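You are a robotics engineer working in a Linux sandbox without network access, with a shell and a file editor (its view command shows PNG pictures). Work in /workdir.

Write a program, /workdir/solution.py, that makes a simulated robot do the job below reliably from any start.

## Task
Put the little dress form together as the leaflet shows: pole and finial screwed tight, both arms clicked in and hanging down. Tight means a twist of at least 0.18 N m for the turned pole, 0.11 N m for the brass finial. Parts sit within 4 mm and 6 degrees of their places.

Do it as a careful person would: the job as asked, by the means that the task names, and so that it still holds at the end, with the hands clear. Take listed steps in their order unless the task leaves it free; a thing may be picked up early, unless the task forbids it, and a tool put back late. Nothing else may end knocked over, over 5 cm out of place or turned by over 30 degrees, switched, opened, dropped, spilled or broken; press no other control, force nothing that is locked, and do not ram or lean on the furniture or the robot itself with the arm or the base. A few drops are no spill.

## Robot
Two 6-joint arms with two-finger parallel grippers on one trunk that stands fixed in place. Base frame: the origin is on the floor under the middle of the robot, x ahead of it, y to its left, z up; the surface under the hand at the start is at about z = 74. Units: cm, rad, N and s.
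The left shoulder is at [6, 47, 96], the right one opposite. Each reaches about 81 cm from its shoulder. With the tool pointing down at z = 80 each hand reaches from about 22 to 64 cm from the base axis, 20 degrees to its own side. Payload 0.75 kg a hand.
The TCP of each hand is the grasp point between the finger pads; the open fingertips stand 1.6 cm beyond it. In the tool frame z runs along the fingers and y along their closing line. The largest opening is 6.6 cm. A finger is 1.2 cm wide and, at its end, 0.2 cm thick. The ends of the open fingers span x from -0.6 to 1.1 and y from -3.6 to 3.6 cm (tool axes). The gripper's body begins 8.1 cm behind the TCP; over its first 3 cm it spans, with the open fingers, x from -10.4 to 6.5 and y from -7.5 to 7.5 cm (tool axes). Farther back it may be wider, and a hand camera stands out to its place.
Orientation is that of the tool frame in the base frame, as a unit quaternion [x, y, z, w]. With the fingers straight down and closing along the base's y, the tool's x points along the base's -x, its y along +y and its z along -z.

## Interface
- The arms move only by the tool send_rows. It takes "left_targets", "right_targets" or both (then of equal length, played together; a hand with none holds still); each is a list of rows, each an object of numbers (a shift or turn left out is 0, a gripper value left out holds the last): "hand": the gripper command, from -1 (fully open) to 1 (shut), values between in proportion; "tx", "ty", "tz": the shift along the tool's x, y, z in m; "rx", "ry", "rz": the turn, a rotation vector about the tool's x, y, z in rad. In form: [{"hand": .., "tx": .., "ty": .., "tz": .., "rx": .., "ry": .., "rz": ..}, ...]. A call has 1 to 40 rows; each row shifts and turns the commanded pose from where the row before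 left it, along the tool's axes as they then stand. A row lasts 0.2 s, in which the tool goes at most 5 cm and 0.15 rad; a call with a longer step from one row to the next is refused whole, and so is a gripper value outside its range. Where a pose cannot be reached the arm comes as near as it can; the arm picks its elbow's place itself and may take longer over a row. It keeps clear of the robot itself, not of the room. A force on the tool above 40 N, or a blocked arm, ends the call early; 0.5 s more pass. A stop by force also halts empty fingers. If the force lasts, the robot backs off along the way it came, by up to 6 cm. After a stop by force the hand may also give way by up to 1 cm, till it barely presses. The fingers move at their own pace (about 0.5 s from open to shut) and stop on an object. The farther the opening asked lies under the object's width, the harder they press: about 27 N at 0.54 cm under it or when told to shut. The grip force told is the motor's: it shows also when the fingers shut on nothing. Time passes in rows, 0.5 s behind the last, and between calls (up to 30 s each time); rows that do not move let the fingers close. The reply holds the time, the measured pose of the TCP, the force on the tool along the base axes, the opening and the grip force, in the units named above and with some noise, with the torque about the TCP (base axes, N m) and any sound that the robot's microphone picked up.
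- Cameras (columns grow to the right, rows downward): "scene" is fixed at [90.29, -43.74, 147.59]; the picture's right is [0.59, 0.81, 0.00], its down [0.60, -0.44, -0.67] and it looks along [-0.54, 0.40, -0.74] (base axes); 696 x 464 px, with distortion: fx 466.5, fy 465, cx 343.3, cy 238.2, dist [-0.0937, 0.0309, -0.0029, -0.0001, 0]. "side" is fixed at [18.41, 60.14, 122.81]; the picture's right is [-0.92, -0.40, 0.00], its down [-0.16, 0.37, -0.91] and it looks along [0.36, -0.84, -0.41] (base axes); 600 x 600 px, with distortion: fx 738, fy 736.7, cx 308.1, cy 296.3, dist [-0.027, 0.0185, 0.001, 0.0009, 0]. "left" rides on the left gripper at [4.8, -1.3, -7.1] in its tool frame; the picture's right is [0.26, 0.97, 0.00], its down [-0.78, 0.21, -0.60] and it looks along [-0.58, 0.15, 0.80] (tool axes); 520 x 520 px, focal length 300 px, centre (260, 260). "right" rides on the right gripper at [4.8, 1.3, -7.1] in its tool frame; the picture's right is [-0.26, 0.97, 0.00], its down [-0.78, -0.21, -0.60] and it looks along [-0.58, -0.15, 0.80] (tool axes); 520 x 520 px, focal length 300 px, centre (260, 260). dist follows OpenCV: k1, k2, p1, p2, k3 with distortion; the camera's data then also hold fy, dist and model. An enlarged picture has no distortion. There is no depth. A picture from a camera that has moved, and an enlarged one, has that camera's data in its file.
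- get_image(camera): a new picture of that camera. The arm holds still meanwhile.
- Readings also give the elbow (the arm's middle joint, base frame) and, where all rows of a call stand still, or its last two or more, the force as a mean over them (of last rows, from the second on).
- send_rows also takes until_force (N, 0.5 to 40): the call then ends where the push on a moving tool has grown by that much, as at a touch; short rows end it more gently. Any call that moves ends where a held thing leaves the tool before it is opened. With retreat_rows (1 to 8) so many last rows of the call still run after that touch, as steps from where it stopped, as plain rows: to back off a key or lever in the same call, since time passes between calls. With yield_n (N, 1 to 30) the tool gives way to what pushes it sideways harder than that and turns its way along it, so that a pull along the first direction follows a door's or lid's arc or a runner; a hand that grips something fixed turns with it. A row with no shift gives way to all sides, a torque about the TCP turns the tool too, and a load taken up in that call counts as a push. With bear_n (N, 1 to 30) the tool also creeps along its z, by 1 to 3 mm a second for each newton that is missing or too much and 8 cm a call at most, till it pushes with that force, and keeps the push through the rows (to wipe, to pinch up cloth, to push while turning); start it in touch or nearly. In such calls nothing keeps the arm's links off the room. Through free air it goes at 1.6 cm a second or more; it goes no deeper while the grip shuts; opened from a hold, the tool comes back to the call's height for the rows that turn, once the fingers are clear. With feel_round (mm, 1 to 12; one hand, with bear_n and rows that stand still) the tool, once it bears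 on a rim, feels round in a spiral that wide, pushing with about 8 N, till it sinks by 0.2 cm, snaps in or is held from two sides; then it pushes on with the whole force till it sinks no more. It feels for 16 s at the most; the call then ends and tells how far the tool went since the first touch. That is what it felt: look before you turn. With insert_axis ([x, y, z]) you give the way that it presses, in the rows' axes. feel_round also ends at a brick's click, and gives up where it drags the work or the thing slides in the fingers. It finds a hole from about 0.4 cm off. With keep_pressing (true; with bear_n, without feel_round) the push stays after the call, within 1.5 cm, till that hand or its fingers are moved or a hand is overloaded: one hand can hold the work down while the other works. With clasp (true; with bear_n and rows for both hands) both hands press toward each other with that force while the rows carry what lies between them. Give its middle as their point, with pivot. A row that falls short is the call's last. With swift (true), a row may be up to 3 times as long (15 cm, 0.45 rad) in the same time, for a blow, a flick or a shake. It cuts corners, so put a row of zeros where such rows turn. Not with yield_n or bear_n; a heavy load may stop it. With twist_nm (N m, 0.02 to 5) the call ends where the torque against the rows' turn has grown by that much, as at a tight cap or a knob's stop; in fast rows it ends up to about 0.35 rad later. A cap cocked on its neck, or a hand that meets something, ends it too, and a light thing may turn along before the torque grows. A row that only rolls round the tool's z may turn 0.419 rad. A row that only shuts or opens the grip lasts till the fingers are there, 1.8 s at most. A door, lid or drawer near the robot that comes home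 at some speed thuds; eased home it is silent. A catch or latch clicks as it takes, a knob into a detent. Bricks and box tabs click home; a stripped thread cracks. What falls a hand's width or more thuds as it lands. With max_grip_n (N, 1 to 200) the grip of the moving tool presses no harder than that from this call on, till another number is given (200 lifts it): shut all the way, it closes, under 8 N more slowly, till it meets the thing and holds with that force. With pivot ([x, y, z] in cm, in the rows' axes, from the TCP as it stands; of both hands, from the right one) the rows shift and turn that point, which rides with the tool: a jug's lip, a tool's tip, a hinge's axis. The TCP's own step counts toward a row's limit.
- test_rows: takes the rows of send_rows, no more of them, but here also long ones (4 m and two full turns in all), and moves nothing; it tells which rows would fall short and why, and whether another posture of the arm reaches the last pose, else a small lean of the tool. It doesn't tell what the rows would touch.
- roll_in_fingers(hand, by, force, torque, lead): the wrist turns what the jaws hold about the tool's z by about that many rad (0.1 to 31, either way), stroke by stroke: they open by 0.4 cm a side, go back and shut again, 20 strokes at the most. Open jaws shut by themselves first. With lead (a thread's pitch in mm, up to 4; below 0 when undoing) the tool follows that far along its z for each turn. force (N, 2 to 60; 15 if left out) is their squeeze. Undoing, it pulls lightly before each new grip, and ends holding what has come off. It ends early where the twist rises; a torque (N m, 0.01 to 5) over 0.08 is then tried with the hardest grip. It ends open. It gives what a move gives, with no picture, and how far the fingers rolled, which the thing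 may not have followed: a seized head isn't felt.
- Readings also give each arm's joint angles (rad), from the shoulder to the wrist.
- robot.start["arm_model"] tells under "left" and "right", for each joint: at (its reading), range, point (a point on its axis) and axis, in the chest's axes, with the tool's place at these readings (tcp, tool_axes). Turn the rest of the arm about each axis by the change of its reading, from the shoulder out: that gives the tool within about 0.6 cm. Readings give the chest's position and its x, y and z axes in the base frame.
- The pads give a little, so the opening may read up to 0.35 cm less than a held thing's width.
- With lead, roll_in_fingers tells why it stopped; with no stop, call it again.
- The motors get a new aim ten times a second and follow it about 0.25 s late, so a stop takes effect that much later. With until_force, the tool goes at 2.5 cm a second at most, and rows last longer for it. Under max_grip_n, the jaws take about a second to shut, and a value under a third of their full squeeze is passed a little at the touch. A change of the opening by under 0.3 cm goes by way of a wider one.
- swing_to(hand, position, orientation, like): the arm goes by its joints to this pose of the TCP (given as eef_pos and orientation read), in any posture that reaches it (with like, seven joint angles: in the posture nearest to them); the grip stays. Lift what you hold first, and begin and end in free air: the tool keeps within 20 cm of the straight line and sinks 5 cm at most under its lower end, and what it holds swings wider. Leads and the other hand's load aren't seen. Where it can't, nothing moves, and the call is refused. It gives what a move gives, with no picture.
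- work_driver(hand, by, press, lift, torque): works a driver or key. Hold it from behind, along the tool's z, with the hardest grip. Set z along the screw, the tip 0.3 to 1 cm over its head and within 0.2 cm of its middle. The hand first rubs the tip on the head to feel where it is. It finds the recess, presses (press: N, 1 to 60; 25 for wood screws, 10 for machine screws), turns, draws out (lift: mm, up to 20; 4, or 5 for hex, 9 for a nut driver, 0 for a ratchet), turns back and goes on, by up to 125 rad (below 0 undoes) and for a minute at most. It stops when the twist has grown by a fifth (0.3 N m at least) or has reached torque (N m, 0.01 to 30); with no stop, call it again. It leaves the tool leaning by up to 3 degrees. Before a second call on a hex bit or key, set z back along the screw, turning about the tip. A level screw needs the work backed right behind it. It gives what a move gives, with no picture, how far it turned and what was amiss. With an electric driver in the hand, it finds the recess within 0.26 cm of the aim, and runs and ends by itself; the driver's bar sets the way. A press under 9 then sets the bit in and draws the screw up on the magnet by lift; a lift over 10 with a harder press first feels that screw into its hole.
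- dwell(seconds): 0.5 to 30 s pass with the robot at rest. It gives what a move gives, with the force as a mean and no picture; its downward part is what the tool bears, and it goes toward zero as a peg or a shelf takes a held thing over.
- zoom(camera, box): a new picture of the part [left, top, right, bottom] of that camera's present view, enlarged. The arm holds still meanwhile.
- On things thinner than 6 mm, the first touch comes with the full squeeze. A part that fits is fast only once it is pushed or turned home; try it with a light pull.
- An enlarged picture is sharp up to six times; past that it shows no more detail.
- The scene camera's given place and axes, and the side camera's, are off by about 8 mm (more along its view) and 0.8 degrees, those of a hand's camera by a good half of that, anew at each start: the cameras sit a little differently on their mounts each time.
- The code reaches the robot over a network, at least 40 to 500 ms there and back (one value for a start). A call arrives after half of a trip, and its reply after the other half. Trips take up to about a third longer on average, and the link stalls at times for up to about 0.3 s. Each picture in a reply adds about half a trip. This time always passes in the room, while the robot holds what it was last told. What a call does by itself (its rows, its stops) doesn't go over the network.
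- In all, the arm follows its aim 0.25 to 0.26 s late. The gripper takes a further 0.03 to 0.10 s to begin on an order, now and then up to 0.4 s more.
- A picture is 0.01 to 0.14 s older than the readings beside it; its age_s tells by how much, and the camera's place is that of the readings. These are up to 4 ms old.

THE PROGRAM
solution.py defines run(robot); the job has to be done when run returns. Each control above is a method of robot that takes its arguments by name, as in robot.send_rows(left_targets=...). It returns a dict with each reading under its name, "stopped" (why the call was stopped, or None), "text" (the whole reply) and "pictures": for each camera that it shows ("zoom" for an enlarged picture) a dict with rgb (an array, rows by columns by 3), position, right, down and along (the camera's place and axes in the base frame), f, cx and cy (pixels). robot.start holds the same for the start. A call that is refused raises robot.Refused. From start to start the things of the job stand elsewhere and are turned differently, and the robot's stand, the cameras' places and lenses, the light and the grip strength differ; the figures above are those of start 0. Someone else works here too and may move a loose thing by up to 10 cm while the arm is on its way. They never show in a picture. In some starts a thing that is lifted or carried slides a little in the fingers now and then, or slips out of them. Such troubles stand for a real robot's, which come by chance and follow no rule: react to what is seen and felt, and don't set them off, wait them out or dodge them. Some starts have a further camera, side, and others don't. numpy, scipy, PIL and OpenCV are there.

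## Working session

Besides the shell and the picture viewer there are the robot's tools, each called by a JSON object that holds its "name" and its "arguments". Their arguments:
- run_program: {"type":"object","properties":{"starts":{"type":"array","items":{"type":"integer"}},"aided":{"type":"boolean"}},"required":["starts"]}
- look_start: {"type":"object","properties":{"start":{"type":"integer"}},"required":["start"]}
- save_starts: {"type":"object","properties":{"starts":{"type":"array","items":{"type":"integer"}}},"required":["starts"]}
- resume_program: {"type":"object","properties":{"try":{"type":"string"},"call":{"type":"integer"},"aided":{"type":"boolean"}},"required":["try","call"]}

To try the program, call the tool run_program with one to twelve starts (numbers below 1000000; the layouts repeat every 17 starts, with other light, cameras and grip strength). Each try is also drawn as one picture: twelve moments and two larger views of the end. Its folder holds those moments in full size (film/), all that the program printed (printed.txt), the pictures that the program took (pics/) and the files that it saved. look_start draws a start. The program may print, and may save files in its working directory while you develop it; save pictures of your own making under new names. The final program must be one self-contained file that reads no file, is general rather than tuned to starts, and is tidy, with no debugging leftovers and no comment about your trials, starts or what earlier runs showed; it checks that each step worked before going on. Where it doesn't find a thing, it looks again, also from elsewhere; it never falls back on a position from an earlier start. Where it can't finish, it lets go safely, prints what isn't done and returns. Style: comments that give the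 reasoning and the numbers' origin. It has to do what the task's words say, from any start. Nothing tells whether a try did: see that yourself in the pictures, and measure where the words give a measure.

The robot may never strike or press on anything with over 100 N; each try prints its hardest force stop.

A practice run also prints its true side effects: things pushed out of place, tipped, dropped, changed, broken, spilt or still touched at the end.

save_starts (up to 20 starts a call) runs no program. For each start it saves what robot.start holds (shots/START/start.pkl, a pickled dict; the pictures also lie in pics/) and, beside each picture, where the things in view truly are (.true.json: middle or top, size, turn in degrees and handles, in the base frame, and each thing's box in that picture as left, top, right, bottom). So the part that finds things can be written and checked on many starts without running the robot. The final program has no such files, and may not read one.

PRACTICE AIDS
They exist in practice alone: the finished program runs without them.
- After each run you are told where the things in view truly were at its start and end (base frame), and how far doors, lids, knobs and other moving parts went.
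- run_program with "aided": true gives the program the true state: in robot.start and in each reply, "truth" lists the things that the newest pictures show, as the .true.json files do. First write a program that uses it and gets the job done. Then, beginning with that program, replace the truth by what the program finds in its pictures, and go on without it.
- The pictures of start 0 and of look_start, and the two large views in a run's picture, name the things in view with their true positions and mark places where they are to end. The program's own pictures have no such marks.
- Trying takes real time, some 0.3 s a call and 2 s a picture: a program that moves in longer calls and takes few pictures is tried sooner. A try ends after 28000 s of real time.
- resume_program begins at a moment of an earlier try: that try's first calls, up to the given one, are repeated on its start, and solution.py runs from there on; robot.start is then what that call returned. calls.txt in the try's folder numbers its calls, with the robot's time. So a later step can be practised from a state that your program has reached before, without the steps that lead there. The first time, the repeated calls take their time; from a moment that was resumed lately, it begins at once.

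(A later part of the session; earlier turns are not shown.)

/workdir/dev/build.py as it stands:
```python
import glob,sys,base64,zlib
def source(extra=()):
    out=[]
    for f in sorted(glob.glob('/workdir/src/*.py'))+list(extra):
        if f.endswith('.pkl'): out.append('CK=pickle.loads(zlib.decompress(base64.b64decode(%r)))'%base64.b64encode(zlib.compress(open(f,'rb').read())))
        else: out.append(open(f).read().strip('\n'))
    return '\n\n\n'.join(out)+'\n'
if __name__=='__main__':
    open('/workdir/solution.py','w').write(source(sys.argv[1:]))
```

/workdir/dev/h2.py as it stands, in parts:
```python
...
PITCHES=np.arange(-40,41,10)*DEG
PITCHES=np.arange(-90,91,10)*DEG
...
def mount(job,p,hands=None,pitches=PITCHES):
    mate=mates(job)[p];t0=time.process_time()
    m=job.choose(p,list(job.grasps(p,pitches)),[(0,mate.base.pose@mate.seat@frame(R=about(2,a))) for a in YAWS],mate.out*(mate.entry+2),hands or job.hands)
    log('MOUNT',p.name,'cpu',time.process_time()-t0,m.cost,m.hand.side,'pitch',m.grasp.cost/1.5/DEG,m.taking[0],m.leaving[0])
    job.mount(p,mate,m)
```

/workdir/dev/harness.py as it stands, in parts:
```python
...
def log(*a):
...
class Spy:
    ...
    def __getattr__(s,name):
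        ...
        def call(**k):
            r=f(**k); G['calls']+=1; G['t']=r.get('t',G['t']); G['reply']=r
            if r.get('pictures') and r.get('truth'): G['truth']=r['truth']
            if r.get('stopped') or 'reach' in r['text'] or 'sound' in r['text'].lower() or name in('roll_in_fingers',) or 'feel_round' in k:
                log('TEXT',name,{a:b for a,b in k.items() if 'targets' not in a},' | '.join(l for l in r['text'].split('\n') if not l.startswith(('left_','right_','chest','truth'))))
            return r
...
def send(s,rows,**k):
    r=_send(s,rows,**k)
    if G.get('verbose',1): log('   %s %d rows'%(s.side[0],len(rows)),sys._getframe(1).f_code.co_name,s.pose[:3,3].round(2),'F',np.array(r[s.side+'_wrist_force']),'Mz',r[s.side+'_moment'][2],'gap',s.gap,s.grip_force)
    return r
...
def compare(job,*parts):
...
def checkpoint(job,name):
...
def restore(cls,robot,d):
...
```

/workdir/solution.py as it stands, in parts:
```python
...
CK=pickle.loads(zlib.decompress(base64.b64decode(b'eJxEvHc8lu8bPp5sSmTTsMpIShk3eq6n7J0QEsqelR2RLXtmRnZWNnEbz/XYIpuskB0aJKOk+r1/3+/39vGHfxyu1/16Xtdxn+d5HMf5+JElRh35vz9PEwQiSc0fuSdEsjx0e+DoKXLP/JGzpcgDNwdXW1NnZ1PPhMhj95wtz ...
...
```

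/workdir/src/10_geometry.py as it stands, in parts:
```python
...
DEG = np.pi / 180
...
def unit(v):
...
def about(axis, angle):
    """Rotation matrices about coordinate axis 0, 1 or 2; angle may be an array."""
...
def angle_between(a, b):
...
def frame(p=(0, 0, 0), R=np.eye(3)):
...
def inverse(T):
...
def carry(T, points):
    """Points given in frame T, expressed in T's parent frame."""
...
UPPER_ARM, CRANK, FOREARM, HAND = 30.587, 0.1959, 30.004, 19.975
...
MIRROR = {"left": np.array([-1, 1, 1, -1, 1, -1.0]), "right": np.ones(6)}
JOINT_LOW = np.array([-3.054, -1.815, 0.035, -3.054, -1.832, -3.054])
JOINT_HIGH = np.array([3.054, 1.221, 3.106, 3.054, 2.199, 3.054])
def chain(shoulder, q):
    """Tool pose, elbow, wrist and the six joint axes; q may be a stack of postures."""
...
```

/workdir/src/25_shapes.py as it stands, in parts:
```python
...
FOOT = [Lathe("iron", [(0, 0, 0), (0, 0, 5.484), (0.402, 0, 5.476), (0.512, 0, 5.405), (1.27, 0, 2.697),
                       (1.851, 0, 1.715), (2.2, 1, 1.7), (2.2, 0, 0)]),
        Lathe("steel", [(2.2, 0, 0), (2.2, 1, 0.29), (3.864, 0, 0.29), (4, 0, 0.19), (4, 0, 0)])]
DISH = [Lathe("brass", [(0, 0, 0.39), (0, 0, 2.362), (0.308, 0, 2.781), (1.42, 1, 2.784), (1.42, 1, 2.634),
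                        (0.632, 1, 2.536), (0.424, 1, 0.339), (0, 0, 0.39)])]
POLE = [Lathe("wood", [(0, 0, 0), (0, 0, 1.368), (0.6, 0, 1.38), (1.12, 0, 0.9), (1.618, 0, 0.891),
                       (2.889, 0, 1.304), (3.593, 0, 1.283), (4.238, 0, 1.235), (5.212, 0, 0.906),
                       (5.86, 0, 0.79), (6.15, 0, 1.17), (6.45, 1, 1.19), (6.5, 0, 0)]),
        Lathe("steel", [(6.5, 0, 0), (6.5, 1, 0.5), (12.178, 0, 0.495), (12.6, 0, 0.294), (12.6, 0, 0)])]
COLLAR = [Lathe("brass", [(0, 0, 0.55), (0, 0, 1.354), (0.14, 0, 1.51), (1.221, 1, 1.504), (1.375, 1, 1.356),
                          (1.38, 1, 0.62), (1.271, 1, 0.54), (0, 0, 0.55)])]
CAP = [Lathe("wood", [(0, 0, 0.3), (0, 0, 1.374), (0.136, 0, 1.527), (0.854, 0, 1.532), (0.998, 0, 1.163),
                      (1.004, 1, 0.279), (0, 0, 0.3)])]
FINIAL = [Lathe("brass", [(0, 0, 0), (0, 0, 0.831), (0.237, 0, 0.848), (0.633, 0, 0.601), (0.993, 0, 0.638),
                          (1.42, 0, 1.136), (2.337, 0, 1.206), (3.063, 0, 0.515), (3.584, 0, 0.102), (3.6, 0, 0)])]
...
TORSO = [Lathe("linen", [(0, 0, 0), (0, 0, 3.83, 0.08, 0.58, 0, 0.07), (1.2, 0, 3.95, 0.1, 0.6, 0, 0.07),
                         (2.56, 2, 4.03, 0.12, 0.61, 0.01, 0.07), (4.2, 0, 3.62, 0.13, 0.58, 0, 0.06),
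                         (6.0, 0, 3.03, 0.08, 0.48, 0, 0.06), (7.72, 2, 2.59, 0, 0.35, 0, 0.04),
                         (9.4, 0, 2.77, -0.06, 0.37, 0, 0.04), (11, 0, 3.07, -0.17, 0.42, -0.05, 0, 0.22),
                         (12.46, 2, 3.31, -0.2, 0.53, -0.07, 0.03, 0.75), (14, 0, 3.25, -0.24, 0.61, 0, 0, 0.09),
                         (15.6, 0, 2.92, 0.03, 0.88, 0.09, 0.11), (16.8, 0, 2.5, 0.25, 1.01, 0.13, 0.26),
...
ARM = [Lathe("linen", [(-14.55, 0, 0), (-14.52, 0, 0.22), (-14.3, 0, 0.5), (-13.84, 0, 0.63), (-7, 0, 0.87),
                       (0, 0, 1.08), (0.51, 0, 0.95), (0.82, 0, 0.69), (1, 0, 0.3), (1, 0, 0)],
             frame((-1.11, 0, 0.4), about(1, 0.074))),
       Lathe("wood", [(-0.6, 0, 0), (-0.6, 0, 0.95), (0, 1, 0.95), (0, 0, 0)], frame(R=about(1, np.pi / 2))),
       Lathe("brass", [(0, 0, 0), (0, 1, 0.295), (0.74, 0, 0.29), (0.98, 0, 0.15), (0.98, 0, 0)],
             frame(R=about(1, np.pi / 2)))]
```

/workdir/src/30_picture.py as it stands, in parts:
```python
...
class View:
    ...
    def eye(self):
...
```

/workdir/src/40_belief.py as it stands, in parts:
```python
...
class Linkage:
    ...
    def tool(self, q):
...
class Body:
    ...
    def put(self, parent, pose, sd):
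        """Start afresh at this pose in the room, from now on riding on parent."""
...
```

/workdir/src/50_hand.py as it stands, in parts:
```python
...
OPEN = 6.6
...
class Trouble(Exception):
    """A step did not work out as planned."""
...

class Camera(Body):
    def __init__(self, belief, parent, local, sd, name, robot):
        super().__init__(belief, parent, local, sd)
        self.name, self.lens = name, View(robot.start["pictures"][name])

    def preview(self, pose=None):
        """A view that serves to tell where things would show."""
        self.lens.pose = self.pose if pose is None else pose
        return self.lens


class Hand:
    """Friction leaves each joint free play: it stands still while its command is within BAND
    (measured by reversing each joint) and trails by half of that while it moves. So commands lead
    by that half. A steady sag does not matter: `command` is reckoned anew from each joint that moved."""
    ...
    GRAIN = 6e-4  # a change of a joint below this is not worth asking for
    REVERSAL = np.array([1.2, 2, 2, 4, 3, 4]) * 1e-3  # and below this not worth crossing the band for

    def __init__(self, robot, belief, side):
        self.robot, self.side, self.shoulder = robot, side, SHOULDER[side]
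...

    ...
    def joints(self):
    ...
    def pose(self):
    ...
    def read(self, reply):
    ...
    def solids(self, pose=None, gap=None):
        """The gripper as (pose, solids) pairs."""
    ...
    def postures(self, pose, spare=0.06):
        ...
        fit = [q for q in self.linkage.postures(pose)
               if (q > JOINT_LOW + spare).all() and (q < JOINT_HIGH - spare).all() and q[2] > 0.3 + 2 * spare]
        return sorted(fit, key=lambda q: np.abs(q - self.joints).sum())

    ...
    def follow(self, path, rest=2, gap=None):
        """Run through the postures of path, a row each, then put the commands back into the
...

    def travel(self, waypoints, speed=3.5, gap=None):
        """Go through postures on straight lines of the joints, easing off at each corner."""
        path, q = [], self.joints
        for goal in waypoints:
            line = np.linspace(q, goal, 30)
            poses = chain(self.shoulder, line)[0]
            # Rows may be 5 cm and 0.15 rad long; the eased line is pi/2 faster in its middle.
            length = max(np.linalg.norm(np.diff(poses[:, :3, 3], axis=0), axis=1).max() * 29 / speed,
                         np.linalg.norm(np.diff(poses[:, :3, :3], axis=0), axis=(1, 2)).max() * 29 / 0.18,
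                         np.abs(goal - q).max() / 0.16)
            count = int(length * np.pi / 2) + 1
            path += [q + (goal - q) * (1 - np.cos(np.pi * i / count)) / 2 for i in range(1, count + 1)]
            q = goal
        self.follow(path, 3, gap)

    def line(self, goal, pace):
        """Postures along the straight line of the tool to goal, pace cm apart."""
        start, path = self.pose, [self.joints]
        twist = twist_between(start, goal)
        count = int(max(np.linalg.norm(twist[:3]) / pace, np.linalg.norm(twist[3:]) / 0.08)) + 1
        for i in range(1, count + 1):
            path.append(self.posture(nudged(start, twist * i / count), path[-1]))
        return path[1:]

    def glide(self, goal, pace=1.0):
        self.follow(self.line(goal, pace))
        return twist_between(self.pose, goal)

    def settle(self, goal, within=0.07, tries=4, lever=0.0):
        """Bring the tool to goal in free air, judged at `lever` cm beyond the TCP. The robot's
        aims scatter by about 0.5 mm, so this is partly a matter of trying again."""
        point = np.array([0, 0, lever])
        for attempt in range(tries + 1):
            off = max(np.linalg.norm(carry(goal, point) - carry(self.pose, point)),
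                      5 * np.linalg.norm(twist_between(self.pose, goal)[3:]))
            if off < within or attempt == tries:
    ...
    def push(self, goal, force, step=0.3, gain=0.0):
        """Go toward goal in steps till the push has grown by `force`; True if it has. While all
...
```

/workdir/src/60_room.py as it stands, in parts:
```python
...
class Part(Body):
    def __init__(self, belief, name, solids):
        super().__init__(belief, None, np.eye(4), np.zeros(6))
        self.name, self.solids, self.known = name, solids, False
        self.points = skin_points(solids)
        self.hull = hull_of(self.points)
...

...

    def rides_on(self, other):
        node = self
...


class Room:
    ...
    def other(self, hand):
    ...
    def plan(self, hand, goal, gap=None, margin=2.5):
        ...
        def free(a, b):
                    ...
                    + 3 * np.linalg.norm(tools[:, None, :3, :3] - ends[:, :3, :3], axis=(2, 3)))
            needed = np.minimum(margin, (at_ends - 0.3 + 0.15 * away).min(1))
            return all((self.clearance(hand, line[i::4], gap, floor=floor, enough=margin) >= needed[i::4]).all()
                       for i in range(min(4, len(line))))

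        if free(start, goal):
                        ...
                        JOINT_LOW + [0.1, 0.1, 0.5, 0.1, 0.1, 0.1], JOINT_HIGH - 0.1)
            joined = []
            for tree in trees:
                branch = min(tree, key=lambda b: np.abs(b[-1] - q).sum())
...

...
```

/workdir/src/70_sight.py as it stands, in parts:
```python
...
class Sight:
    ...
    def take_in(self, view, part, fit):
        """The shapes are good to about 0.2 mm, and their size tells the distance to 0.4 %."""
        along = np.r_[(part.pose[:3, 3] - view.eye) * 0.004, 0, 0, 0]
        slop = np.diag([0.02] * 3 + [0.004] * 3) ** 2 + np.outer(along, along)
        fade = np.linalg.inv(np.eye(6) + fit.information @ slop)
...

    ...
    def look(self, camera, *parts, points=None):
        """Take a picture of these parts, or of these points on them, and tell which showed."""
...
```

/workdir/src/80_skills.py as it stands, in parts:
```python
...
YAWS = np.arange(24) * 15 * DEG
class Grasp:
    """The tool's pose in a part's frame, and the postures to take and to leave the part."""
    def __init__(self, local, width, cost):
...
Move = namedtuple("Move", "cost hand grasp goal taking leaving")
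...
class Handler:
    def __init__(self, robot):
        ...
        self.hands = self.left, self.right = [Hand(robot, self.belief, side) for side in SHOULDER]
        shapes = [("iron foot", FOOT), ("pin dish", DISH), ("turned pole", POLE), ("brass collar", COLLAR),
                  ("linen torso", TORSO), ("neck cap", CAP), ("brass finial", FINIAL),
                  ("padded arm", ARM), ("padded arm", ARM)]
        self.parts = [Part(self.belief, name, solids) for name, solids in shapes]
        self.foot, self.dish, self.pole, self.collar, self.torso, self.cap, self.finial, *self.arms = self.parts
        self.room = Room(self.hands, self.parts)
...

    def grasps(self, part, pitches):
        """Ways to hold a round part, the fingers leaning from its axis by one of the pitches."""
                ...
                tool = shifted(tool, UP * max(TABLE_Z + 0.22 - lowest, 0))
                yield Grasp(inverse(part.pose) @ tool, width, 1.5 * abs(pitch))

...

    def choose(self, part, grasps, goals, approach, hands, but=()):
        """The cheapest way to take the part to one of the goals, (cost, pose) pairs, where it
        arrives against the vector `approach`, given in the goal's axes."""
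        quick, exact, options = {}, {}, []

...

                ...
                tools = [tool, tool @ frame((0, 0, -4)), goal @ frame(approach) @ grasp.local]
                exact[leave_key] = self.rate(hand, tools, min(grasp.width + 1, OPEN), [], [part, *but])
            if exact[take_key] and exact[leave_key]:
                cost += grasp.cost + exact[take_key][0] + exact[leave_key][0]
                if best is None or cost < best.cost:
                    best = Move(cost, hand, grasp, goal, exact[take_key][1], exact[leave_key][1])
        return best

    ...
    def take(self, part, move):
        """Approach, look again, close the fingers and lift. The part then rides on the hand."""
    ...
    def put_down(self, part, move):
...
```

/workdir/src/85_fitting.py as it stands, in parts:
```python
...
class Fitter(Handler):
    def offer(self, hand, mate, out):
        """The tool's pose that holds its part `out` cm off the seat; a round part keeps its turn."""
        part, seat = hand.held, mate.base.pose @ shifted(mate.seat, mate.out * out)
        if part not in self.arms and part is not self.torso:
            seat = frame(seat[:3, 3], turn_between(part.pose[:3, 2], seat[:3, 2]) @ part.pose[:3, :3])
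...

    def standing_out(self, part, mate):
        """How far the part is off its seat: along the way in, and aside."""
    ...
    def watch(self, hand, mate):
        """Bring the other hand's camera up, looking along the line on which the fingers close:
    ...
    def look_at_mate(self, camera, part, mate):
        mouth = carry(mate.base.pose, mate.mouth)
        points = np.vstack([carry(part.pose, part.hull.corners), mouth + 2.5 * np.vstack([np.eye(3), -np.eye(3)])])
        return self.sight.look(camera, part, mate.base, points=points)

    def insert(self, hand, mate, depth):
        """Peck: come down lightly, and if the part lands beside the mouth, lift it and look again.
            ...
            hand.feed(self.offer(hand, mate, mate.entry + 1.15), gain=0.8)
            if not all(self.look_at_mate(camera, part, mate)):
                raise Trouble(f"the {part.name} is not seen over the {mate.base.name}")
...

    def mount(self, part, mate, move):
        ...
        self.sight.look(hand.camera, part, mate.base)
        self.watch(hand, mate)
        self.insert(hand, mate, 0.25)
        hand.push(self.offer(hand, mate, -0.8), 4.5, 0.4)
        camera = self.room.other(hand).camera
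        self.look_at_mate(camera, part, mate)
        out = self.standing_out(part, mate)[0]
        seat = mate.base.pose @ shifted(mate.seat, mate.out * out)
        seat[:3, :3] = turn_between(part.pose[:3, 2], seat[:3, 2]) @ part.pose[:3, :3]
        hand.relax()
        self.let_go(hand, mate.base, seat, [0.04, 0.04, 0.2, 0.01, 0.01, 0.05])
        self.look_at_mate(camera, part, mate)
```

```bash
cd /workdir && python3 - <<'EOF'
s=open('src/60_room.py').read()
s=s.replace('''            needed = np.minimum(margin, (at_ends - 0.3 + 0.15 * away).min(1))
''','''            needed = np.minimum(margin, (at_ends - 0.3 + 0.15 * away).min(1))
            if hand.held is not None and hand.held.tipped(tools, ends):
                return False
''')
s=s.replace('''    def __init__(self, belief, name, solids):
        super().__init__(belief, None, np.eye(4), np.zeros(6))
        self.name, self.solids, self.known = name, solids, False
''','''    def __init__(self, belief, name, solids, heavy=False):
        super().__init__(belief, None, np.eye(4), np.zeros(6))
        self.name, self.solids, self.heavy, self.known = name, solids, heavy, False
''')
s=s.replace('''    def rides_on(self''','''    def tipped(self, tools, ends):
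        """Whether these tool poses tip a heavy part so far that it would swivel in the fingers."""
        up = ends[0, 2, :3]
        limit = max(12 * DEG, angle_between(up, ends[1, 2, :3]) + 12 * DEG)
        return self.heavy and (tools[:, 2, :3] @ up).min() < np.cos(limit)

    def rides_on(self''')
open('src/60_room.py','w').write(s)
s=open('src/80_skills.py').read()
s=s.replace('''        shapes = [("iron foot", FOOT), ("pin dish", DISH), ("turned pole", POLE), ("brass collar", COLLAR),
                  ("linen torso", TORSO), ("neck cap", CAP), ("brass finial", FINIAL),
                  ("padded arm", ARM), ("padded arm", ARM)]
        self.parts = [Part(self.belief, name, solids) for name, solids in shapes]
''','''        shapes = [("iron foot", FOOT, True), ("pin dish", DISH), ("turned pole", POLE), ("brass collar", COLLAR),
                  ("linen torso", TORSO, True), ("neck cap", CAP), ("brass finial", FINIAL),
                  ("padded arm", ARM), ("padded arm", ARM)]
        self.parts = [Part(self.belief, *shape) for shape in shapes]
''')
s=s.replace("yield Grasp(inverse(part.pose) @ tool, width, 1.5 * abs(pitch))","yield Grasp(inverse(part.pose) @ tool, width, abs(pitch) * (0.3 if part is self.torso else 1.2))")
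s=s.replace('''    def choose(self, part, grasps, goals, approach, hands, but=()):
        """The cheapest way to take the part to one of the goals, (cost, pose) pairs, where it
        arrives against the vector `approach`, given in the goal's axes."""''','''    def choose(self, part, grasps, goals, approach, hands, fine=False):
        """The cheapest way to take the part to one of the goals, (cost, pose) pairs, where it
        arrives against the vector `approach`, given in the goal's axes. `fine` work there is
        unsteady with a stretched elbow."""''')
s=s.replace("min(grasp.width + 1, OPEN), [], [part, *but])","min(grasp.width + 1, OPEN), [], [part])")
s=s.replace('''                cost += grasp.cost + exact[take_key][0] + exact[leave_key][0]
                if best is None or cost < best.cost:
                    best = Move(cost, hand, grasp, goal, exact[take_key][1], exact[leave_key][1])
''','''                (taking_cost, taking), (leaving_cost, leaving) = exact[take_key], exact[leave_key]
                cost += grasp.cost + taking_cost + leaving_cost + 5 * fine * max(1.1 - leaving[-1][2], 0)
                if best is None or cost < best.cost:
                    way = hand.linkage.tool(np.linspace(taking[1], leaving[-1], 7))
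                    if not part.tipped(way, way[[0, -1]]):
                        best = Move(cost, hand, grasp, goal, taking, leaving)
''')
open('src/80_skills.py','w').write(s)
s=open('src/85_fitting.py').read()
s=s.replace('''        hand.push(self.offer(hand, mate, -0.8), 4.5, 0.4)
        camera = self.room.other(hand).camera
        self.look_at_mate(camera, part, mate)
        out = self.standing_out(part, mate)[0]
''','''        camera = self.room.other(hand).camera
        for force in (4.5, 7, 9):
            hand.push(self.offer(hand, mate, -1.0), force, 0.4)
            self.look_at_mate(camera, part, mate)
            out = self.standing_out(part, mate)[0]
            if out < 0.5:
                break
''')
open('src/85_fitting.py','w').write(s)
s=open('dev/h2.py').read()
s=s.replace("hands or job.hands)","hands or job.hands,True)")
s+='''def relay(job,p,xy,hands=None):
    m=job.choose(p,list(job.grasps(p,PITCHES)),[(0,frame([*xy,74],about(2,a))) for a in YAWS],(0,0,3),hands or job.hands)
    log('RELAY',p.name,m.cost,m.hand.side,m.taking[0],m.leaving[0])
    job.take(p,m);job.sight.look(m.hand.camera,p);log(job.put_down(p,m));compare(job,p)
'''
open('dev/h2.py','w').write(s)
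EOF
cat > dev/e5.py <<'EOF'
def main(robot):
    job=restore(Fitter,robot,CK);S=job.sight;job.room.leaflet_x=lambda y:62.
    job.collar.put(job.pole,job.pole.pose@frame((0,0,6.5)),[.04,.04,.04,.005,.005,0])
    mount(job,job.torso);checkpoint(job,'torso')
    mount(job,job.cap);checkpoint(job,'cap')
    mount(job,job.finial);checkpoint(job,'finial')
EOF
python3 dev/build.py dev/harness.py runs/019_start0/ck_collar.pkl dev/h2.py dev/e5.py
```

```text
(no output)
```

{"name": "resume_program", "arguments": {"try": "019_start0", "call": 253, "aided": true}}

```text
start 0: the program ran to its end; ended at 472 s after 3 calls; force stops 0; side effects: none; picture: runs/020_start0/film.png
truly, at the start (base frame, cm): iron foot middle [42.3, -12.1, 76.0], turned -92.0 degrees; pin dish middle [54.9, 4.4, 74.7], turned 68.0 degrees; brass collar middle [56.3, -4.2, 74.7], turned 36.0 degrees; linen torso middle [33.9, -28.5, 84.9], turned 128.0 degrees; neck cap middle [31.9, -2.2, 74.5], turned -25.0 degrees; padded arm middle [51.2, -27.0, 74.9], turned -5.0 degrees; padded arm middle [49.1, -21.1, 74.9], turned -180.0 degrees; turned pole middle [47.8, -0.9, 80.3], turned -90.0 degrees; brass finial middle [30.3, -9.9, 75.8], turned -157.0 degrees; full bobbin middle [50.5, 14.7, 74.6], turned -90.0 degrees; full bobbin middle [50.5, 20.0, 74.6], turned -90.0 degrees; cotton reel middle [56.5, 14.7, 76.2], turned -90.0 degrees; satin ribbon reel middle [52.0, -59.2, 77.1], turned 155.0 degrees; cotton reel middle [56.5, 20.0, 76.2], turned -90.0 degrees; full bobbin middle [50.5, 25.3, 74.6], turned -90.0 degrees
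truly, at the end (base frame, cm): iron foot middle [38.5, 13.0, 76.0], turned 160.0 degrees; pin dish middle [38.5, 13.0, 76.9], turned 58.0 degrees; brass collar middle [38.5, 13.0, 83.7], turned 59.0 degrees; linen torso middle [33.9, -28.5, 84.9], turned 128.0 degrees; neck cap middle [31.9, -2.2, 74.5], turned -25.0 degrees; padded arm middle [51.2, -27.0, 74.9], turned -5.0 degrees; padded arm middle [49.1, -21.1, 74.9], turned -180.0 degrees; turned pole middle [38.5, 13.0, 82.9], turned 84.0 degrees; brass finial middle [30.3, -9.9, 75.8], turned -157.0 degrees; full bobbin middle [50.5, 20.0, 74.6], turned -90.0 degrees; full bobbin middle [50.5, 25.3, 74.6], turned -90.0 degrees; full bobbin middle [50.5, 14.7, 74.6], turned -90.0 degrees; full bobbin middle [50.5, 30.6, 74.6], turned -90.0 degrees; cotton reel middle [56.5, 20.0, 76.2], turned -90.0 degrees; cotton reel middle [56.5, 25.3, 76.2], turned -90.0 degrees; full bobbin middle [50.5, 35.9, 74.6], turned -90.0 degrees
```

```bash
cd /workdir && cat runs/020_start0/log.txt | cut -c1-190
```

```text
[253 0s] MOUNT linen torso cpu 0.31350054200000005 1.2377820128423367 right pitch 18.0 [ 0.415  0.275  2.868 -0.232 -1.513  0.03 ] [ 1.071  0.585  1.474  0.134 -0.434 -0.073]
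[254 470s] TEXT send_rows {} t: 470.4 | right hand out of reach, approached as far as the arm can: row 19 (row 19: the arm can't take that pose from this posture; short by 2.8 cm and 0.052 r
[255 472s]    r 45 rows follow [ 46.41 -16.64 104.74] F [ 3.5  3.2 -0.1] Mz -0.01 gap 6.6 0.1
[256 472s] v256_right f1794 
[256 472s] Traceback (most recent call last):
  File "solution.py", line 1551, in run
    try: main(robot)
         ~~~~^^^^^^^
  File "solution.py", line 1582, in main
    mount(job,job.torso);checkpoint(job,'torso')
    ~~~~~^^^^^^^^^^^^^^^
  File "solution.py", line 1572, in mount
    job.mount(p,mate,m)
    ~~~~~~~~~^^^^^^^^^^
  File "solution.py", line 1437, in mount
    self.take(part, move)
    ~~~~~~~~~^^^^^^^^^^^^
  File "solution.py", line 1326, in take
    raise Trouble(f"the {part.name} is not where it was")
<run_path>.Trouble: the linen torso is not where it was
```

```bash
cd /workdir && head -2 runs/020_start0/log.txt | cut -c1-1800; python3 - <<'EOF'
import pickle
d=pickle.load(open('runs/019_start0/ck_collar.pkl','rb'));print([h['joints'] for h in d['hands']])
EOF
```

```text
[253 0s] MOUNT linen torso cpu 0.31350054200000005 1.2377820128423367 right pitch 18.0 [ 0.415  0.275  2.868 -0.232 -1.513  0.03 ] [ 1.071  0.585  1.474  0.134 -0.434 -0.073]
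[254 470s] TEXT send_rows {} t: 470.4 | right hand out of reach, approached as far as the arm can: row 19 (row 19: the arm can't take that pose from this posture; short by 2.8 cm and 0.052 rad) | right joints allow a turn about the tool's z of: [5.411, -3.665]
[array([-0.69522084, -0.24948723,  2.38393185, -0.49878742,  0.33183338,
        0.54892079]), array([ 1.06445944,  0.80112253,  0.8934571 , -0.02165465,  0.95712393,
        0.0931679 ])]
```

View /workdir/runs/020_start0/film.png

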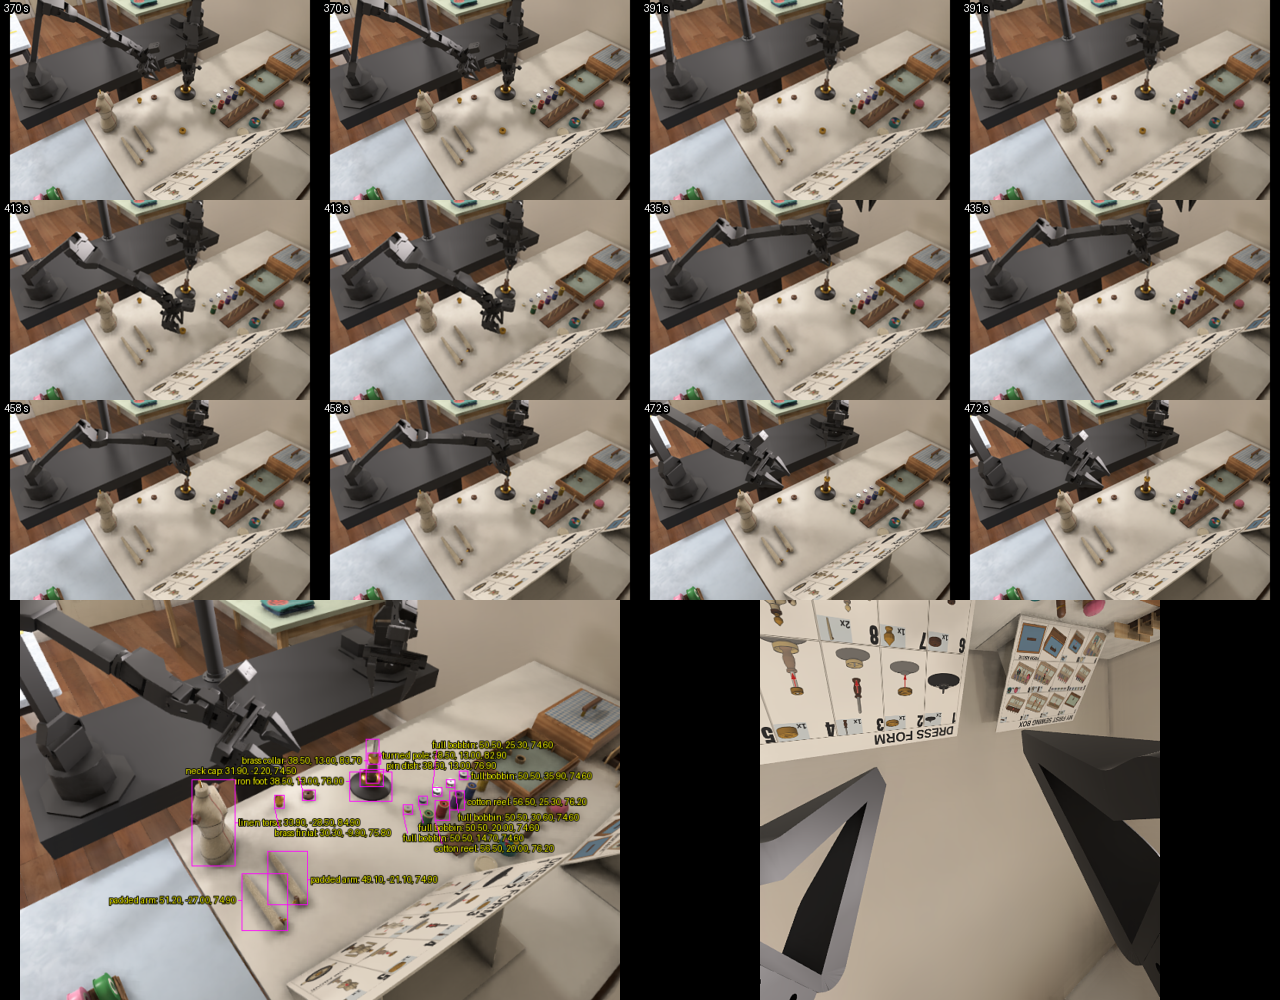

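```bash
cd /workdir
python3 - <<'EOF'
s=open('src/50_hand.py').read()
a=s.index('    def travel(self'); b=s.index('    def line(self')
s=s[:a]+'''    def travel(self, waypoints, speed=3.5, gap=None):
        """Go through postures on straight lines of the joints, easing off at each corner."""
        path, q = [], self.joints
        for goal in waypoints:
            if q[4] * goal[4] < 0:
                # Rows cannot tell the robot which way to pass a straight wrist; a swing can.
                edge = np.sign(q[4]) * self.STRAIGHT
                before, after = (q + (goal - q) * np.clip((q[4] - e) / (q[4] - goal[4]), 0, 1) for e in (edge, -edge))
                self.follow(path + self.eased(q, before, speed), 1, gap)
                self.swing(after)
                path, q = [], self.joints
            path += self.eased(q, goal, speed)
            q = goal
        self.follow(path, 3, gap)

    def eased(self, q, goal, speed):
        """Rows may be 5 cm and 0.15 rad long; the eased line is pi/2 faster in its middle."""
        poses = chain(self.shoulder, np.linspace(q, goal, 30))[0]
        length = max(np.linalg.norm(np.diff(poses[:, :3, 3], axis=0), axis=1).max() * 29 / speed,
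                     np.linalg.norm(np.diff(poses[:, :3, :3], axis=0), axis=(1, 2)).max() * 29 / 0.18,
                     np.abs(goal - q).max() / 0.16)
        count = int(length * np.pi / 2) + 1
        return [q + (goal - q) * (1 - np.cos(np.pi * i / count)) / 2 for i in range(1, count + 1)]

    def swing(self, q):
        pose = chain(self.shoulder, q)[0]
        try:
            self.read(self.robot.swing_to(hand=self.side, position=pose[:3, 3].tolist(),
                                          orientation=Rotation.from_matrix(pose[:3, :3]).as_quat().tolist(),
                                          like=np.insert(q * MIRROR[self.side], 2, 0).tolist()))
        except self.robot.Refused:
            raise Trouble(f"the {self.side} wrist cannot bend over here")
        self.command, self.way = self.joints, np.zeros(6)

'''+s[b:]
s=s.replace('''not worth crossing the band for
''','''not worth crossing the band for
    STRAIGHT = 0.22  # a wrist bent by less is too near its singular posture
''')
s=s.replace('''               if (q > JOINT_LOW + spare).all() and (q < JOINT_HIGH - spare).all() and q[2] > 0.3 + 2 * spare]''','''               if (q > JOINT_LOW + spare).all() and (q < JOINT_HIGH - spare).all()
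               and q[2] > 0.3 + 2 * spare and abs(q[4]) > self.STRAIGHT / 2 + 2 * spare]''')
open('src/50_hand.py','w').write(s)
s=open('src/60_room.py').read()
s=s.replace('''            joined = []
''','''            q[4] = np.copysign(max(abs(q[4]), hand.STRAIGHT), q[4])
            joined = []
''')
open('src/60_room.py','w').write(s)
s=open('dev/harness.py').read()
s=s.replace("name in('roll_in_fingers',)","name in('roll_in_fingers','swing_to')")
s=s.replace("'gap',s.gap,s.grip_force)","'gap',s.gap,s.grip_force,'q',s.joints.round(2) if len(rows)>9 else '')")
open('dev/harness.py','w').write(s)
EOF
python3 dev/build.py dev/harness.py runs/019_start0/ck_collar.pkl dev/h2.py dev/e5.py
```

```text
(no output)
```

{"name": "resume_program", "arguments": {"try": "019_start0", "call": 253, "aided": true}}

```text
start 0: the program ran to its end; ended at 506 s after 21 calls; force stops 0; side effects: df torso is still touched; picture: runs/021_start0/film.png
truly, at the start (base frame, cm): iron foot middle [42.3, -12.1, 76.0], turned -92.0 degrees; pin dish middle [54.9, 4.4, 74.7], turned 68.0 degrees; brass collar middle [56.3, -4.2, 74.7], turned 36.0 degrees; linen torso middle [33.9, -28.5, 84.9], turned 128.0 degrees; neck cap middle [31.9, -2.2, 74.5], turned -25.0 degrees; padded arm middle [51.2, -27.0, 74.9], turned -5.0 degrees; padded arm middle [49.1, -21.1, 74.9], turned -180.0 degrees; turned pole middle [47.8, -0.9, 80.3], turned -90.0 degrees; brass finial middle [30.3, -9.9, 75.8], turned -157.0 degrees; full bobbin middle [50.5, 14.7, 74.6], turned -90.0 degrees; full bobbin middle [50.5, 20.0, 74.6], turned -90.0 degrees; cotton reel middle [56.5, 14.7, 76.2], turned -90.0 degrees; satin ribbon reel middle [52.0, -59.2, 77.1], turned 155.0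 degrees; cotton reel middle [56.5, 20.0, 76.2], turned -90.0 degrees; full bobbin middle [50.5, 25.3, 74.6], turned -90.0 degrees
truly, at the end (base frame, cm): iron foot middle [38.5, 13.0, 76.0], turned 160.0 degrees; pin dish middle [38.5, 13.0, 76.9], turned 58.0 degrees; brass collar middle [38.5, 13.0, 83.7], turned 59.0 degrees; linen torso middle [38.7, 13.2, 100.8], turned 103.0 degrees; neck cap middle [31.9, -2.2, 74.5], turned -25.0 degrees; padded arm middle [51.2, -27.0, 74.9], turned -5.0 degrees; padded arm middle [49.1, -21.1, 74.9], turned -180.0 degrees; turned pole middle [38.5, 13.0, 82.9], turned 84.0 degrees; brass finial middle [30.3, -9.9, 75.8], turned -157.0 degrees; full bobbin middle [50.5, 20.0, 74.6], turned -90.0 degrees; full bobbin middle [50.5, 25.3, 74.6], turned -90.0 degrees; full bobbin middle [50.5, 14.7, 74.6], turned -90.0 degrees; full bobbin middle [50.5, 30.6, 74.6], turned -90.0 degrees; cotton reel middle [56.5, 20.0, 76.2], turned -90.0 degrees; cotton reel middle [56.5, 25.3, 76.2], turned -90.0 degrees; full bobbin middle [50.5, 35.9, 74.6], turned -90.0 degrees
```

```bash
cd /workdir && cat runs/021_start0/log.txt | cut -c1-190
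```

```text
[253 0s] MOUNT linen torso cpu 0.380374969 1.2377820128423367 right pitch 18.0 [ 0.415  0.275  2.868 -0.232 -1.513  0.03 ] [ 1.071  0.585  1.474  0.134 -0.434 -0.073]
[254 470s]    r 18 rows follow [ 47.59 -10.59 103.76] F [ 1.1  2.1 -0.4] Mz -0.01 gap 6.6 0.0 q [ 0.71  0.17  1.77 -0.17  0.22  0.17]
[255 471s] TEXT swing_to {'hand': 'right', 'position': [44.93436761201969, -22.303336678826938, 103.34008862166515], 'orientation': [-0.2585652737996546, 0.7802714226552384, 0.16293743000921
[256 477s]    r 24 rows follow [ 30.21 -32.17  93.71] F [ 4.   0.5 -5.6] Mz 0.0 gap 6.6 0.1 q [ 0.28  0.31  3.   -0.37 -1.69 -0.04]
[257 477s] v257_right f364 torso 0.80/4/0.3 d[0.11 0.06 0.06]
[258 478s] TEXT send_rows {} t: 477.9 | right hand out of reach, approached as far as the arm can: row 2 (row 2: the arm would meet the robot's body; short by 0.9 cm and 0.035 rad) | right j
[258 478s]    r 5 rows follow [ 30.16 -32.15  93.68] F [ 4.7  2.8 -5.1] Mz -0.12 gap 6.6 0.0 q 
[259 479s]    r 1 rows grip [ 30.17 -32.18  93.69] F [ 5.9  0.3 -4.1] Mz 0.04 gap 4.9 0.1 q 
[260 481s]    r 7 rows follow [ 30.96 -30.43  93.29] F [-1.7 -1.4  1.2] Mz 0.01 gap 4.9 0.0 q 
[261 481s] v261_right f385 torso 0.80/5/0.4 d[-0.01  0.12  0.01]
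[262 483s]    r 7 rows follow [ 32.99 -29.05  92.83] F [-0.5  0.9 -4.4] Mz 0.01 gap 4.9 0.0 q 
[263 485s]    r 5 rows follow [ 33.28 -29.23  93.52] F [-0.7 -0.4  2.2] Mz -0.04 gap 4.9 0.0 q 
[264 486s]    r 5 rows follow [ 33.19 -29.12  93.07] F [-0.9 -0.7 -4.1] Mz 0.05 gap 4.9 0.0 q 
[265 487s]    r 1 rows grip [ 33.28 -29.09  93.48] F [-1.7 -0.8  2. ] Mz 0.04 gap 2.64 27.2 q 
[266 490s]    r 8 rows follow [ 33.23 -29.06  96.46] F [ 1.2 -0.8 -3.8] Mz 0.01 gap 2.64 26.8 q 
[267 490s] v267_right f300 torso 0.86/1/0.3 d[ 0.04 -0.08  0.09]
[269 500s]    r 43 rows follow [ 37.78  12.19 109.19] F [-2.1 -4.  -3.1] Mz -0.01 gap 2.64 26.5 q [ 1.08  0.5   1.4   0.22 -0.25 -0.17]
[270 500s] v270_right f300 torso 0.85/0/0.3
[271 502s]    l 6 rows follow [32.06 21.02 96.05] F [ 0.   0.1 -0.8] Mz -0.02 gap 6.6 0.0 q 
[272 505s]    r 14 rows follow [ 37.55  12.88 110.62] F [-1.6 -4.4 -3. ] Mz -0.04 gap 2.66 26.6 q [ 1.33  0.88  0.7   1.55 -1.04 -1.49]
[273 506s]    r 2 rows feed [ 37.55  12.87 109.23] F [ 1.5  8.7 -0.8] Mz -0.03 gap 2.66 26.9 q 
[274 506s] v274_left f397 torso 0.84/22/0.8 d[0.44 0.16 0.03], pole 0.76/0/0.2, arm 0.71/0/1.0, arm 0.85/1/1.0
[274 506s] REL linen torso [-0.01 -0.45 13.29] inhand [19.42 -0.02  0.9 ] [-1.     0.002  0.004]
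[274 506s]    linen torso est [ 38.65  13.13 100.83] est-true [-0.05 -0.07  0.03] tilt est 0.7 true 1 yaw 103.0
[274 506s]    turned pole est [38.4  13.04 82.89] est-true [-0.1   0.04 -0.01] tilt est 0.2 true 0 yaw 84.0
[274 506s] Traceback (most recent call last):
  File "solution.py", line 1573, in run
    try: main(robot)
         ~~~~^^^^^^^
  File "solution.py", line 1604, in main
    mount(job,job.torso);checkpoint(job,'torso')
    ~~~~~^^^^^^^^^^^^^^^
  File "solution.py", line 1594, in mount
    job.mount(p,mate,m)
    ~~~~~~~~~^^^^^^^^^^
  File "solution.py", line 1464, in mount
    self.insert(hand, mate, 0.25)
    ~~~~~~~~~~~^^^^^^^^^^^^^^^^^^
  File "solution.py", line 1448, in insert
    raise Trouble(f"the {part.name} is not seen over the {mate.base.name}")
<run_path>.Trouble: the linen torso is not seen over the turned pole
```

```bash
cd /workdir && python3 - <<'EOF'
s=open('src/50_hand.py').read()
s=s.replace('''               and q[2] > 0.3 + 2 * spare and abs(q[4]) > self.STRAIGHT / 2 + 2 * spare]''','''               and q[2] > 0.3 + 2 * spare and abs(q[4]) > self.STRAIGHT / 2 + 2 * spare and roomy(q) > 15 * spare]''')
s=s.replace('''class Camera(Body):''','''def roomy(q):
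    """How far the arm is from meeting itself: the wrist its own column or upper arm, and the
    bracket on the gripper the forearm."""
    tool, elbow, wrist, _ = chain(np.zeros(3), q)
    forearm = np.einsum("...i,...ij->...j", unit(elbow - wrist), tool[..., :3, :3])
    corners = np.array([[-12, y, HAND - 16.5] for y in (-2.7, 0, 2.7)])
    along = np.maximum(forearm @ corners.T, 0)
    bracket = np.sqrt((corners ** 2).sum(1) - along ** 2).min(-1) - 2.5
    column = np.maximum(np.linalg.norm(wrist[..., :2], axis=-1) - 12, wrist[..., 2] - 20)
    return np.minimum(bracket, np.minimum(column, np.linalg.norm(wrist, axis=-1) - 16))


class Camera(Body):''')
open('src/50_hand.py','w').write(s)
s=open('src/60_room.py').read()
s=s.replace("if hand.held is not None and hand.held.tipped(tools, ends):","if roomy(line[1:]).min() < min(roomy(start), 0) or hand.held is not None and hand.held.tipped(tools, ends):")
open('src/60_room.py','w').write(s)
s=open('src/85_fitting.py').read()
s=s.replace("if part not in self.arms and part is not self.torso:","if part not in self.arms:")
s=s.replace('''        points = np.vstack([carry(part.pose, part.hull.corners), mouth + 2.5 * np.vstack([np.eye(3), -np.eye(3)])])
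''','''        points = carry(part.pose, part.points)
        points = np.vstack([points[np.linalg.norm(points - mouth, axis=1) < 7],
                            mouth + 2.5 * np.vstack([np.eye(3), -np.eye(3)])])
''')
s=s.replace('''        self.watch(hand, mate)
''','''        self.watch(hand, mate)
        self.sight.look(self.room.other(hand).camera)
''')
open('src/85_fitting.py','w').write(s)
EOF
python3 dev/build.py dev/harness.py runs/019_start0/ck_collar.pkl dev/h2.py dev/e5.py
```

```text
(no output)
```

{"name": "resume_program", "arguments": {"try": "019_start0", "call": 253, "aided": true}}

```text
start 0: the program ran to its end; ended at 511 s after 20 calls; force stops 0; side effects: df torso is still touched; picture: runs/022_start0/film.png
truly, at the start (base frame, cm): iron foot middle [42.3, -12.1, 76.0], turned -92.0 degrees; pin dish middle [54.9, 4.4, 74.7], turned 68.0 degrees; brass collar middle [56.3, -4.2, 74.7], turned 36.0 degrees; linen torso middle [33.9, -28.5, 84.9], turned 128.0 degrees; neck cap middle [31.9, -2.2, 74.5], turned -25.0 degrees; padded arm middle [51.2, -27.0, 74.9], turned -5.0 degrees; padded arm middle [49.1, -21.1, 74.9], turned -180.0 degrees; turned pole middle [47.8, -0.9, 80.3], turned -90.0 degrees; brass finial middle [30.3, -9.9, 75.8], turned -157.0 degrees; full bobbin middle [50.5, 14.7, 74.6], turned -90.0 degrees; full bobbin middle [50.5, 20.0, 74.6], turned -90.0 degrees; cotton reel middle [56.5, 14.7, 76.2], turned -90.0 degrees; satin ribbon reel middle [52.0, -59.2, 77.1], turned 155.0 degrees; cotton reel middle [56.5, 20.0, 76.2], turned -90.0 degrees; full bobbin middle [50.5, 25.3, 74.6], turned -90.0 degrees
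truly, at the end (base frame, cm): iron foot middle [38.5, 13.0, 76.0], turned 160.0 degrees; pin dish middle [38.5, 13.0, 76.9], turned 58.0 degrees; brass collar middle [38.5, 13.0, 83.7], turned 59.0 degrees; linen torso middle [38.5, 13.0, 100.9], turned 119.0 degrees; neck cap middle [31.9, -2.2, 74.5], turned -25.0 degrees; padded arm middle [51.2, -27.0, 74.9], turned -5.0 degrees; padded arm middle [49.1, -21.1, 74.9], turned -180.0 degrees; turned pole middle [38.5, 13.0, 82.9], turned 84.0 degrees; brass finial middle [30.3, -9.9, 75.8], turned -157.0 degrees; full bobbin middle [50.5, 14.7, 74.6], turned -90.0 degrees; full bobbin middle [50.5, 20.0, 74.6], turned -90.0 degrees; full bobbin middle [50.5, 25.3, 74.6], turned -90.0 degrees; cotton reel middle [56.5, 14.7, 76.2], turned -90.0 degrees; full bobbin middle [50.5, 30.6, 74.6], turned -90.0 degrees; cotton reel middle [56.5, 20.0, 76.2], turned -90.0 degrees; cotton reel middle [56.5, 25.3, 76.2], turned -90.0 degrees
```

```bash
cd /workdir && cat runs/022_start0/log.txt | cut -c1-190
```

```text
[253 0s] MOUNT linen torso cpu 0.6993084989999999 1.5161884831807717 right pitch 16.0 [-0.062  0.35   2.224  1.324  1.586  0.588] [0.867 0.652 1.223 1.694 0.722 1.33 ]
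[255 477s]    r 51 rows follow [ 34.64 -34.29  94.78] F [-0.4  0.  -1. ] Mz -0.02 gap 6.6 0.1 q [-0.21  0.36  2.17  1.22  1.71  0.6 ]
[256 477s] v256_right f510 torso 0.92/3/1.0 d[ 0.15  0.12 -0.01], foot 0.99/2/0.5 d[-0.13  0.02 -0.13], dish 0.91/3/0.8, cap 0.95/1/0.7
[257 479s]    r 5 rows follow [ 34.67 -34.16  94.46] F [ 0.5  0.7 -0.4] Mz -0.01 gap 6.6 0.0 q 
[258 480s]    r 1 rows grip [ 34.67 -34.16  94.46] F [-0.4  0.  -0.7] Mz -0.04 gap 4.9 0.1 q 
[259 483s]    r 8 rows follow [ 34.36 -31.23  93.64] F [ 1.9 -1.  -0.8] Mz 0.1 gap 4.9 0.2 q 
[260 483s] v260_right f470 torso 0.90/1/0.9, foot 0.99/0/0.5, dish 0.97/1/0.2, cap 1.00/0/1.0
[261 485s]    r 6 rows follow [ 33.86 -29.37  93.37] F [-0.7  0.1 -0.1] Mz 0.01 gap 4.9 0.0 q 
[262 486s]    r 5 rows follow [ 34.08 -29.37  93.48] F [-1.   0.8 -0.3] Mz -0.03 gap 4.9 0.0 q 
[263 487s]    r 1 rows grip [ 34.05 -29.36  93.49] F [-1.   0.8  0.5] Mz -0.07 gap 2.58 27.0 q 
[264 490s]    r 8 rows follow [ 34.01 -29.37  96.25] F [-1.2 -0.2 -2.3] Mz -0.06 gap 2.58 26.5 q 
[265 490s] v265_right f431 foot 0.99/0/0.5, dish 0.88/2/0.5, torso 0.95/1/0.5 d[0.03 0.12 0.  ]
[267 501s]    r 48 rows follow [ 38.57  12.28 109.55] F [-1.   0.2 -1.7] Mz 0.0 gap 2.58 27.1 q [0.87 0.61 1.08 1.42 0.72 1.65]
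[268 501s] v268_right f464 torso 0.91/5/0.5
[269 507s]    l 28 rows follow [28.65 15.11 95.94] F [ 0.6 -0.6 -0.1] Mz 0.06 gap 6.6 0.0 q [-1.25 -0.04  2.17  0.93  0.81 -1.73]
[270 507s] v270_left f300 foot 1.01/1/0.2 d[-0.07 -0.08 -0.06], torso 0.82/6/0.8 d[ 0.1  -0.18 -0.04], dish 0.88/2/0.7 d[-0.13  0.01 -0.01], collar 0.79/2/0.9 d[ 0.03  0.02 -0.1 ], pole 0.71
[271 509s]    r 5 rows follow [ 38.53  12.26 109.48] F [ 4.   5.5 -0.5] Mz -0.06 gap 2.58 27.6 q 
[272 510s]    r 2 rows feed [ 38.44  12.19 109.52] F [ 6.7  7.8 -0.8] Mz 0.06 gap 2.58 26.4 q 
[273 510s] v273_left f907 torso 0.78/22/0.3 d[0.17 0.01 0.05], pole 0.82/0/0.1
[273 510s] REL linen torso [-0.07 -0.07 13.57] inhand [-18.97   0.03   4.28] [ 0.984 -0.002 -0.178]
[273 510s]    linen torso est [ 38.45  12.99 101.09] est-true [-0.15 -0.01  0.19] tilt est 0.2 true 0 yaw 119.0
[273 510s]    turned pole est [38.45 13.11 82.86] est-true [-0.05  0.11 -0.04] tilt est 0.2 true 0 yaw 84.0
[273 510s] Traceback (most recent call last):
  File "solution.py", line 1588, in run
    try: main(robot)
         ~~~~^^^^^^^
  File "solution.py", line 1619, in main
    mount(job,job.torso);checkpoint(job,'torso')
    ~~~~~^^^^^^^^^^^^^^^
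  File "solution.py", line 1609, in mount
    job.mount(p,mate,m)
    ~~~~~~~~~^^^^^^^^^^
  File "solution.py", line 1479, in mount
    self.insert(hand, mate, 0.25)
    ~~~~~~~~~~~^^^^^^^^^^^^^^^^^^
  File "solution.py", line 1462, in insert
    raise Trouble(f"the {part.name} is not seen over the {mate.base.name}")
<run_path>.Trouble: the linen torso is not seen over the turned pole
```

```bash
cd /workdir && python3 - <<'EOF'
import cv2,numpy as np
cv2.imwrite('/tmp/a.png',np.hstack([cv2.imread('runs/022_start0/v%s_left.jpg'%n) for n in('270','273')]))
EOF
```

```text
(no output)
```

View /tmp/a.png

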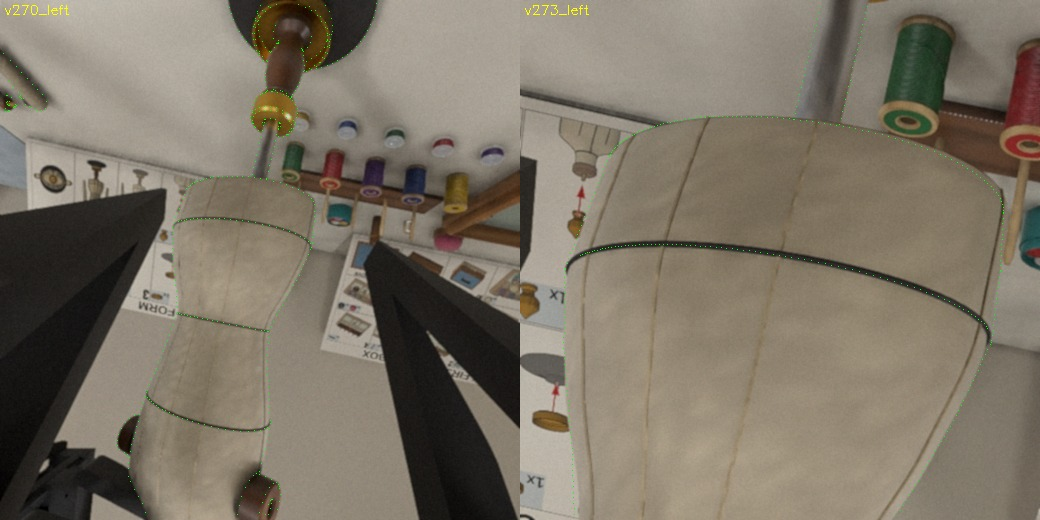

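```bash
cd /workdir && python3 - <<'EOF'
s=open('src/85_fitting.py').read()
s=s.replace('''        points = carry(part.pose, part.points)
        points = np.vstack([points[np.linalg.norm(points - mouth, axis=1) < 7],
                            mouth + 2.5 * np.vstack([np.eye(3), -np.eye(3)])])
        return self.sight.look(camera, part, mate.base, points=points)
''','''        points = np.vstack([carry(part.pose, part.hull.corners),
                            mouth + (2.5 + 0.3 * part.size) * np.vstack([np.eye(3), -np.eye(3)])])
        part_seen, base_seen = self.sight.look(camera, part, mate.base, points=points)
        return part_seen and base_seen is not False
''')
s=s.replace("if not all(self.look_at_mate(camera, part, mate)):","if not self.look_at_mate(camera, part, mate):")
s=s.replace('''        self.sight.look(self.room.other(hand).camera)
''','')
open('src/85_fitting.py','w').write(s)
s=open('src/70_sight.py').read()
s=s.replace('''"""The shapes are good to about 0.2 mm, and their size tells the distance to 0.4 %."""''','''"""Turned shapes are good to about 0.2 mm, stuffed ones to 0.5 mm, and their size tells the
        distance to 0.4 %."""''')
s=s.replace("slop = np.diag([0.02] * 3 + [0.004] * 3) ** 2",'slop = np.diag([0.05 if part.solids[0].colour == "linen" else 0.02] * 3 + [0.004] * 3) ** 2')
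open('src/70_sight.py','w').write(s)
EOF
python3 dev/build.py dev/harness.py runs/019_start0/ck_collar.pkl dev/h2.py dev/e5.py
```

```text
(no output)
```

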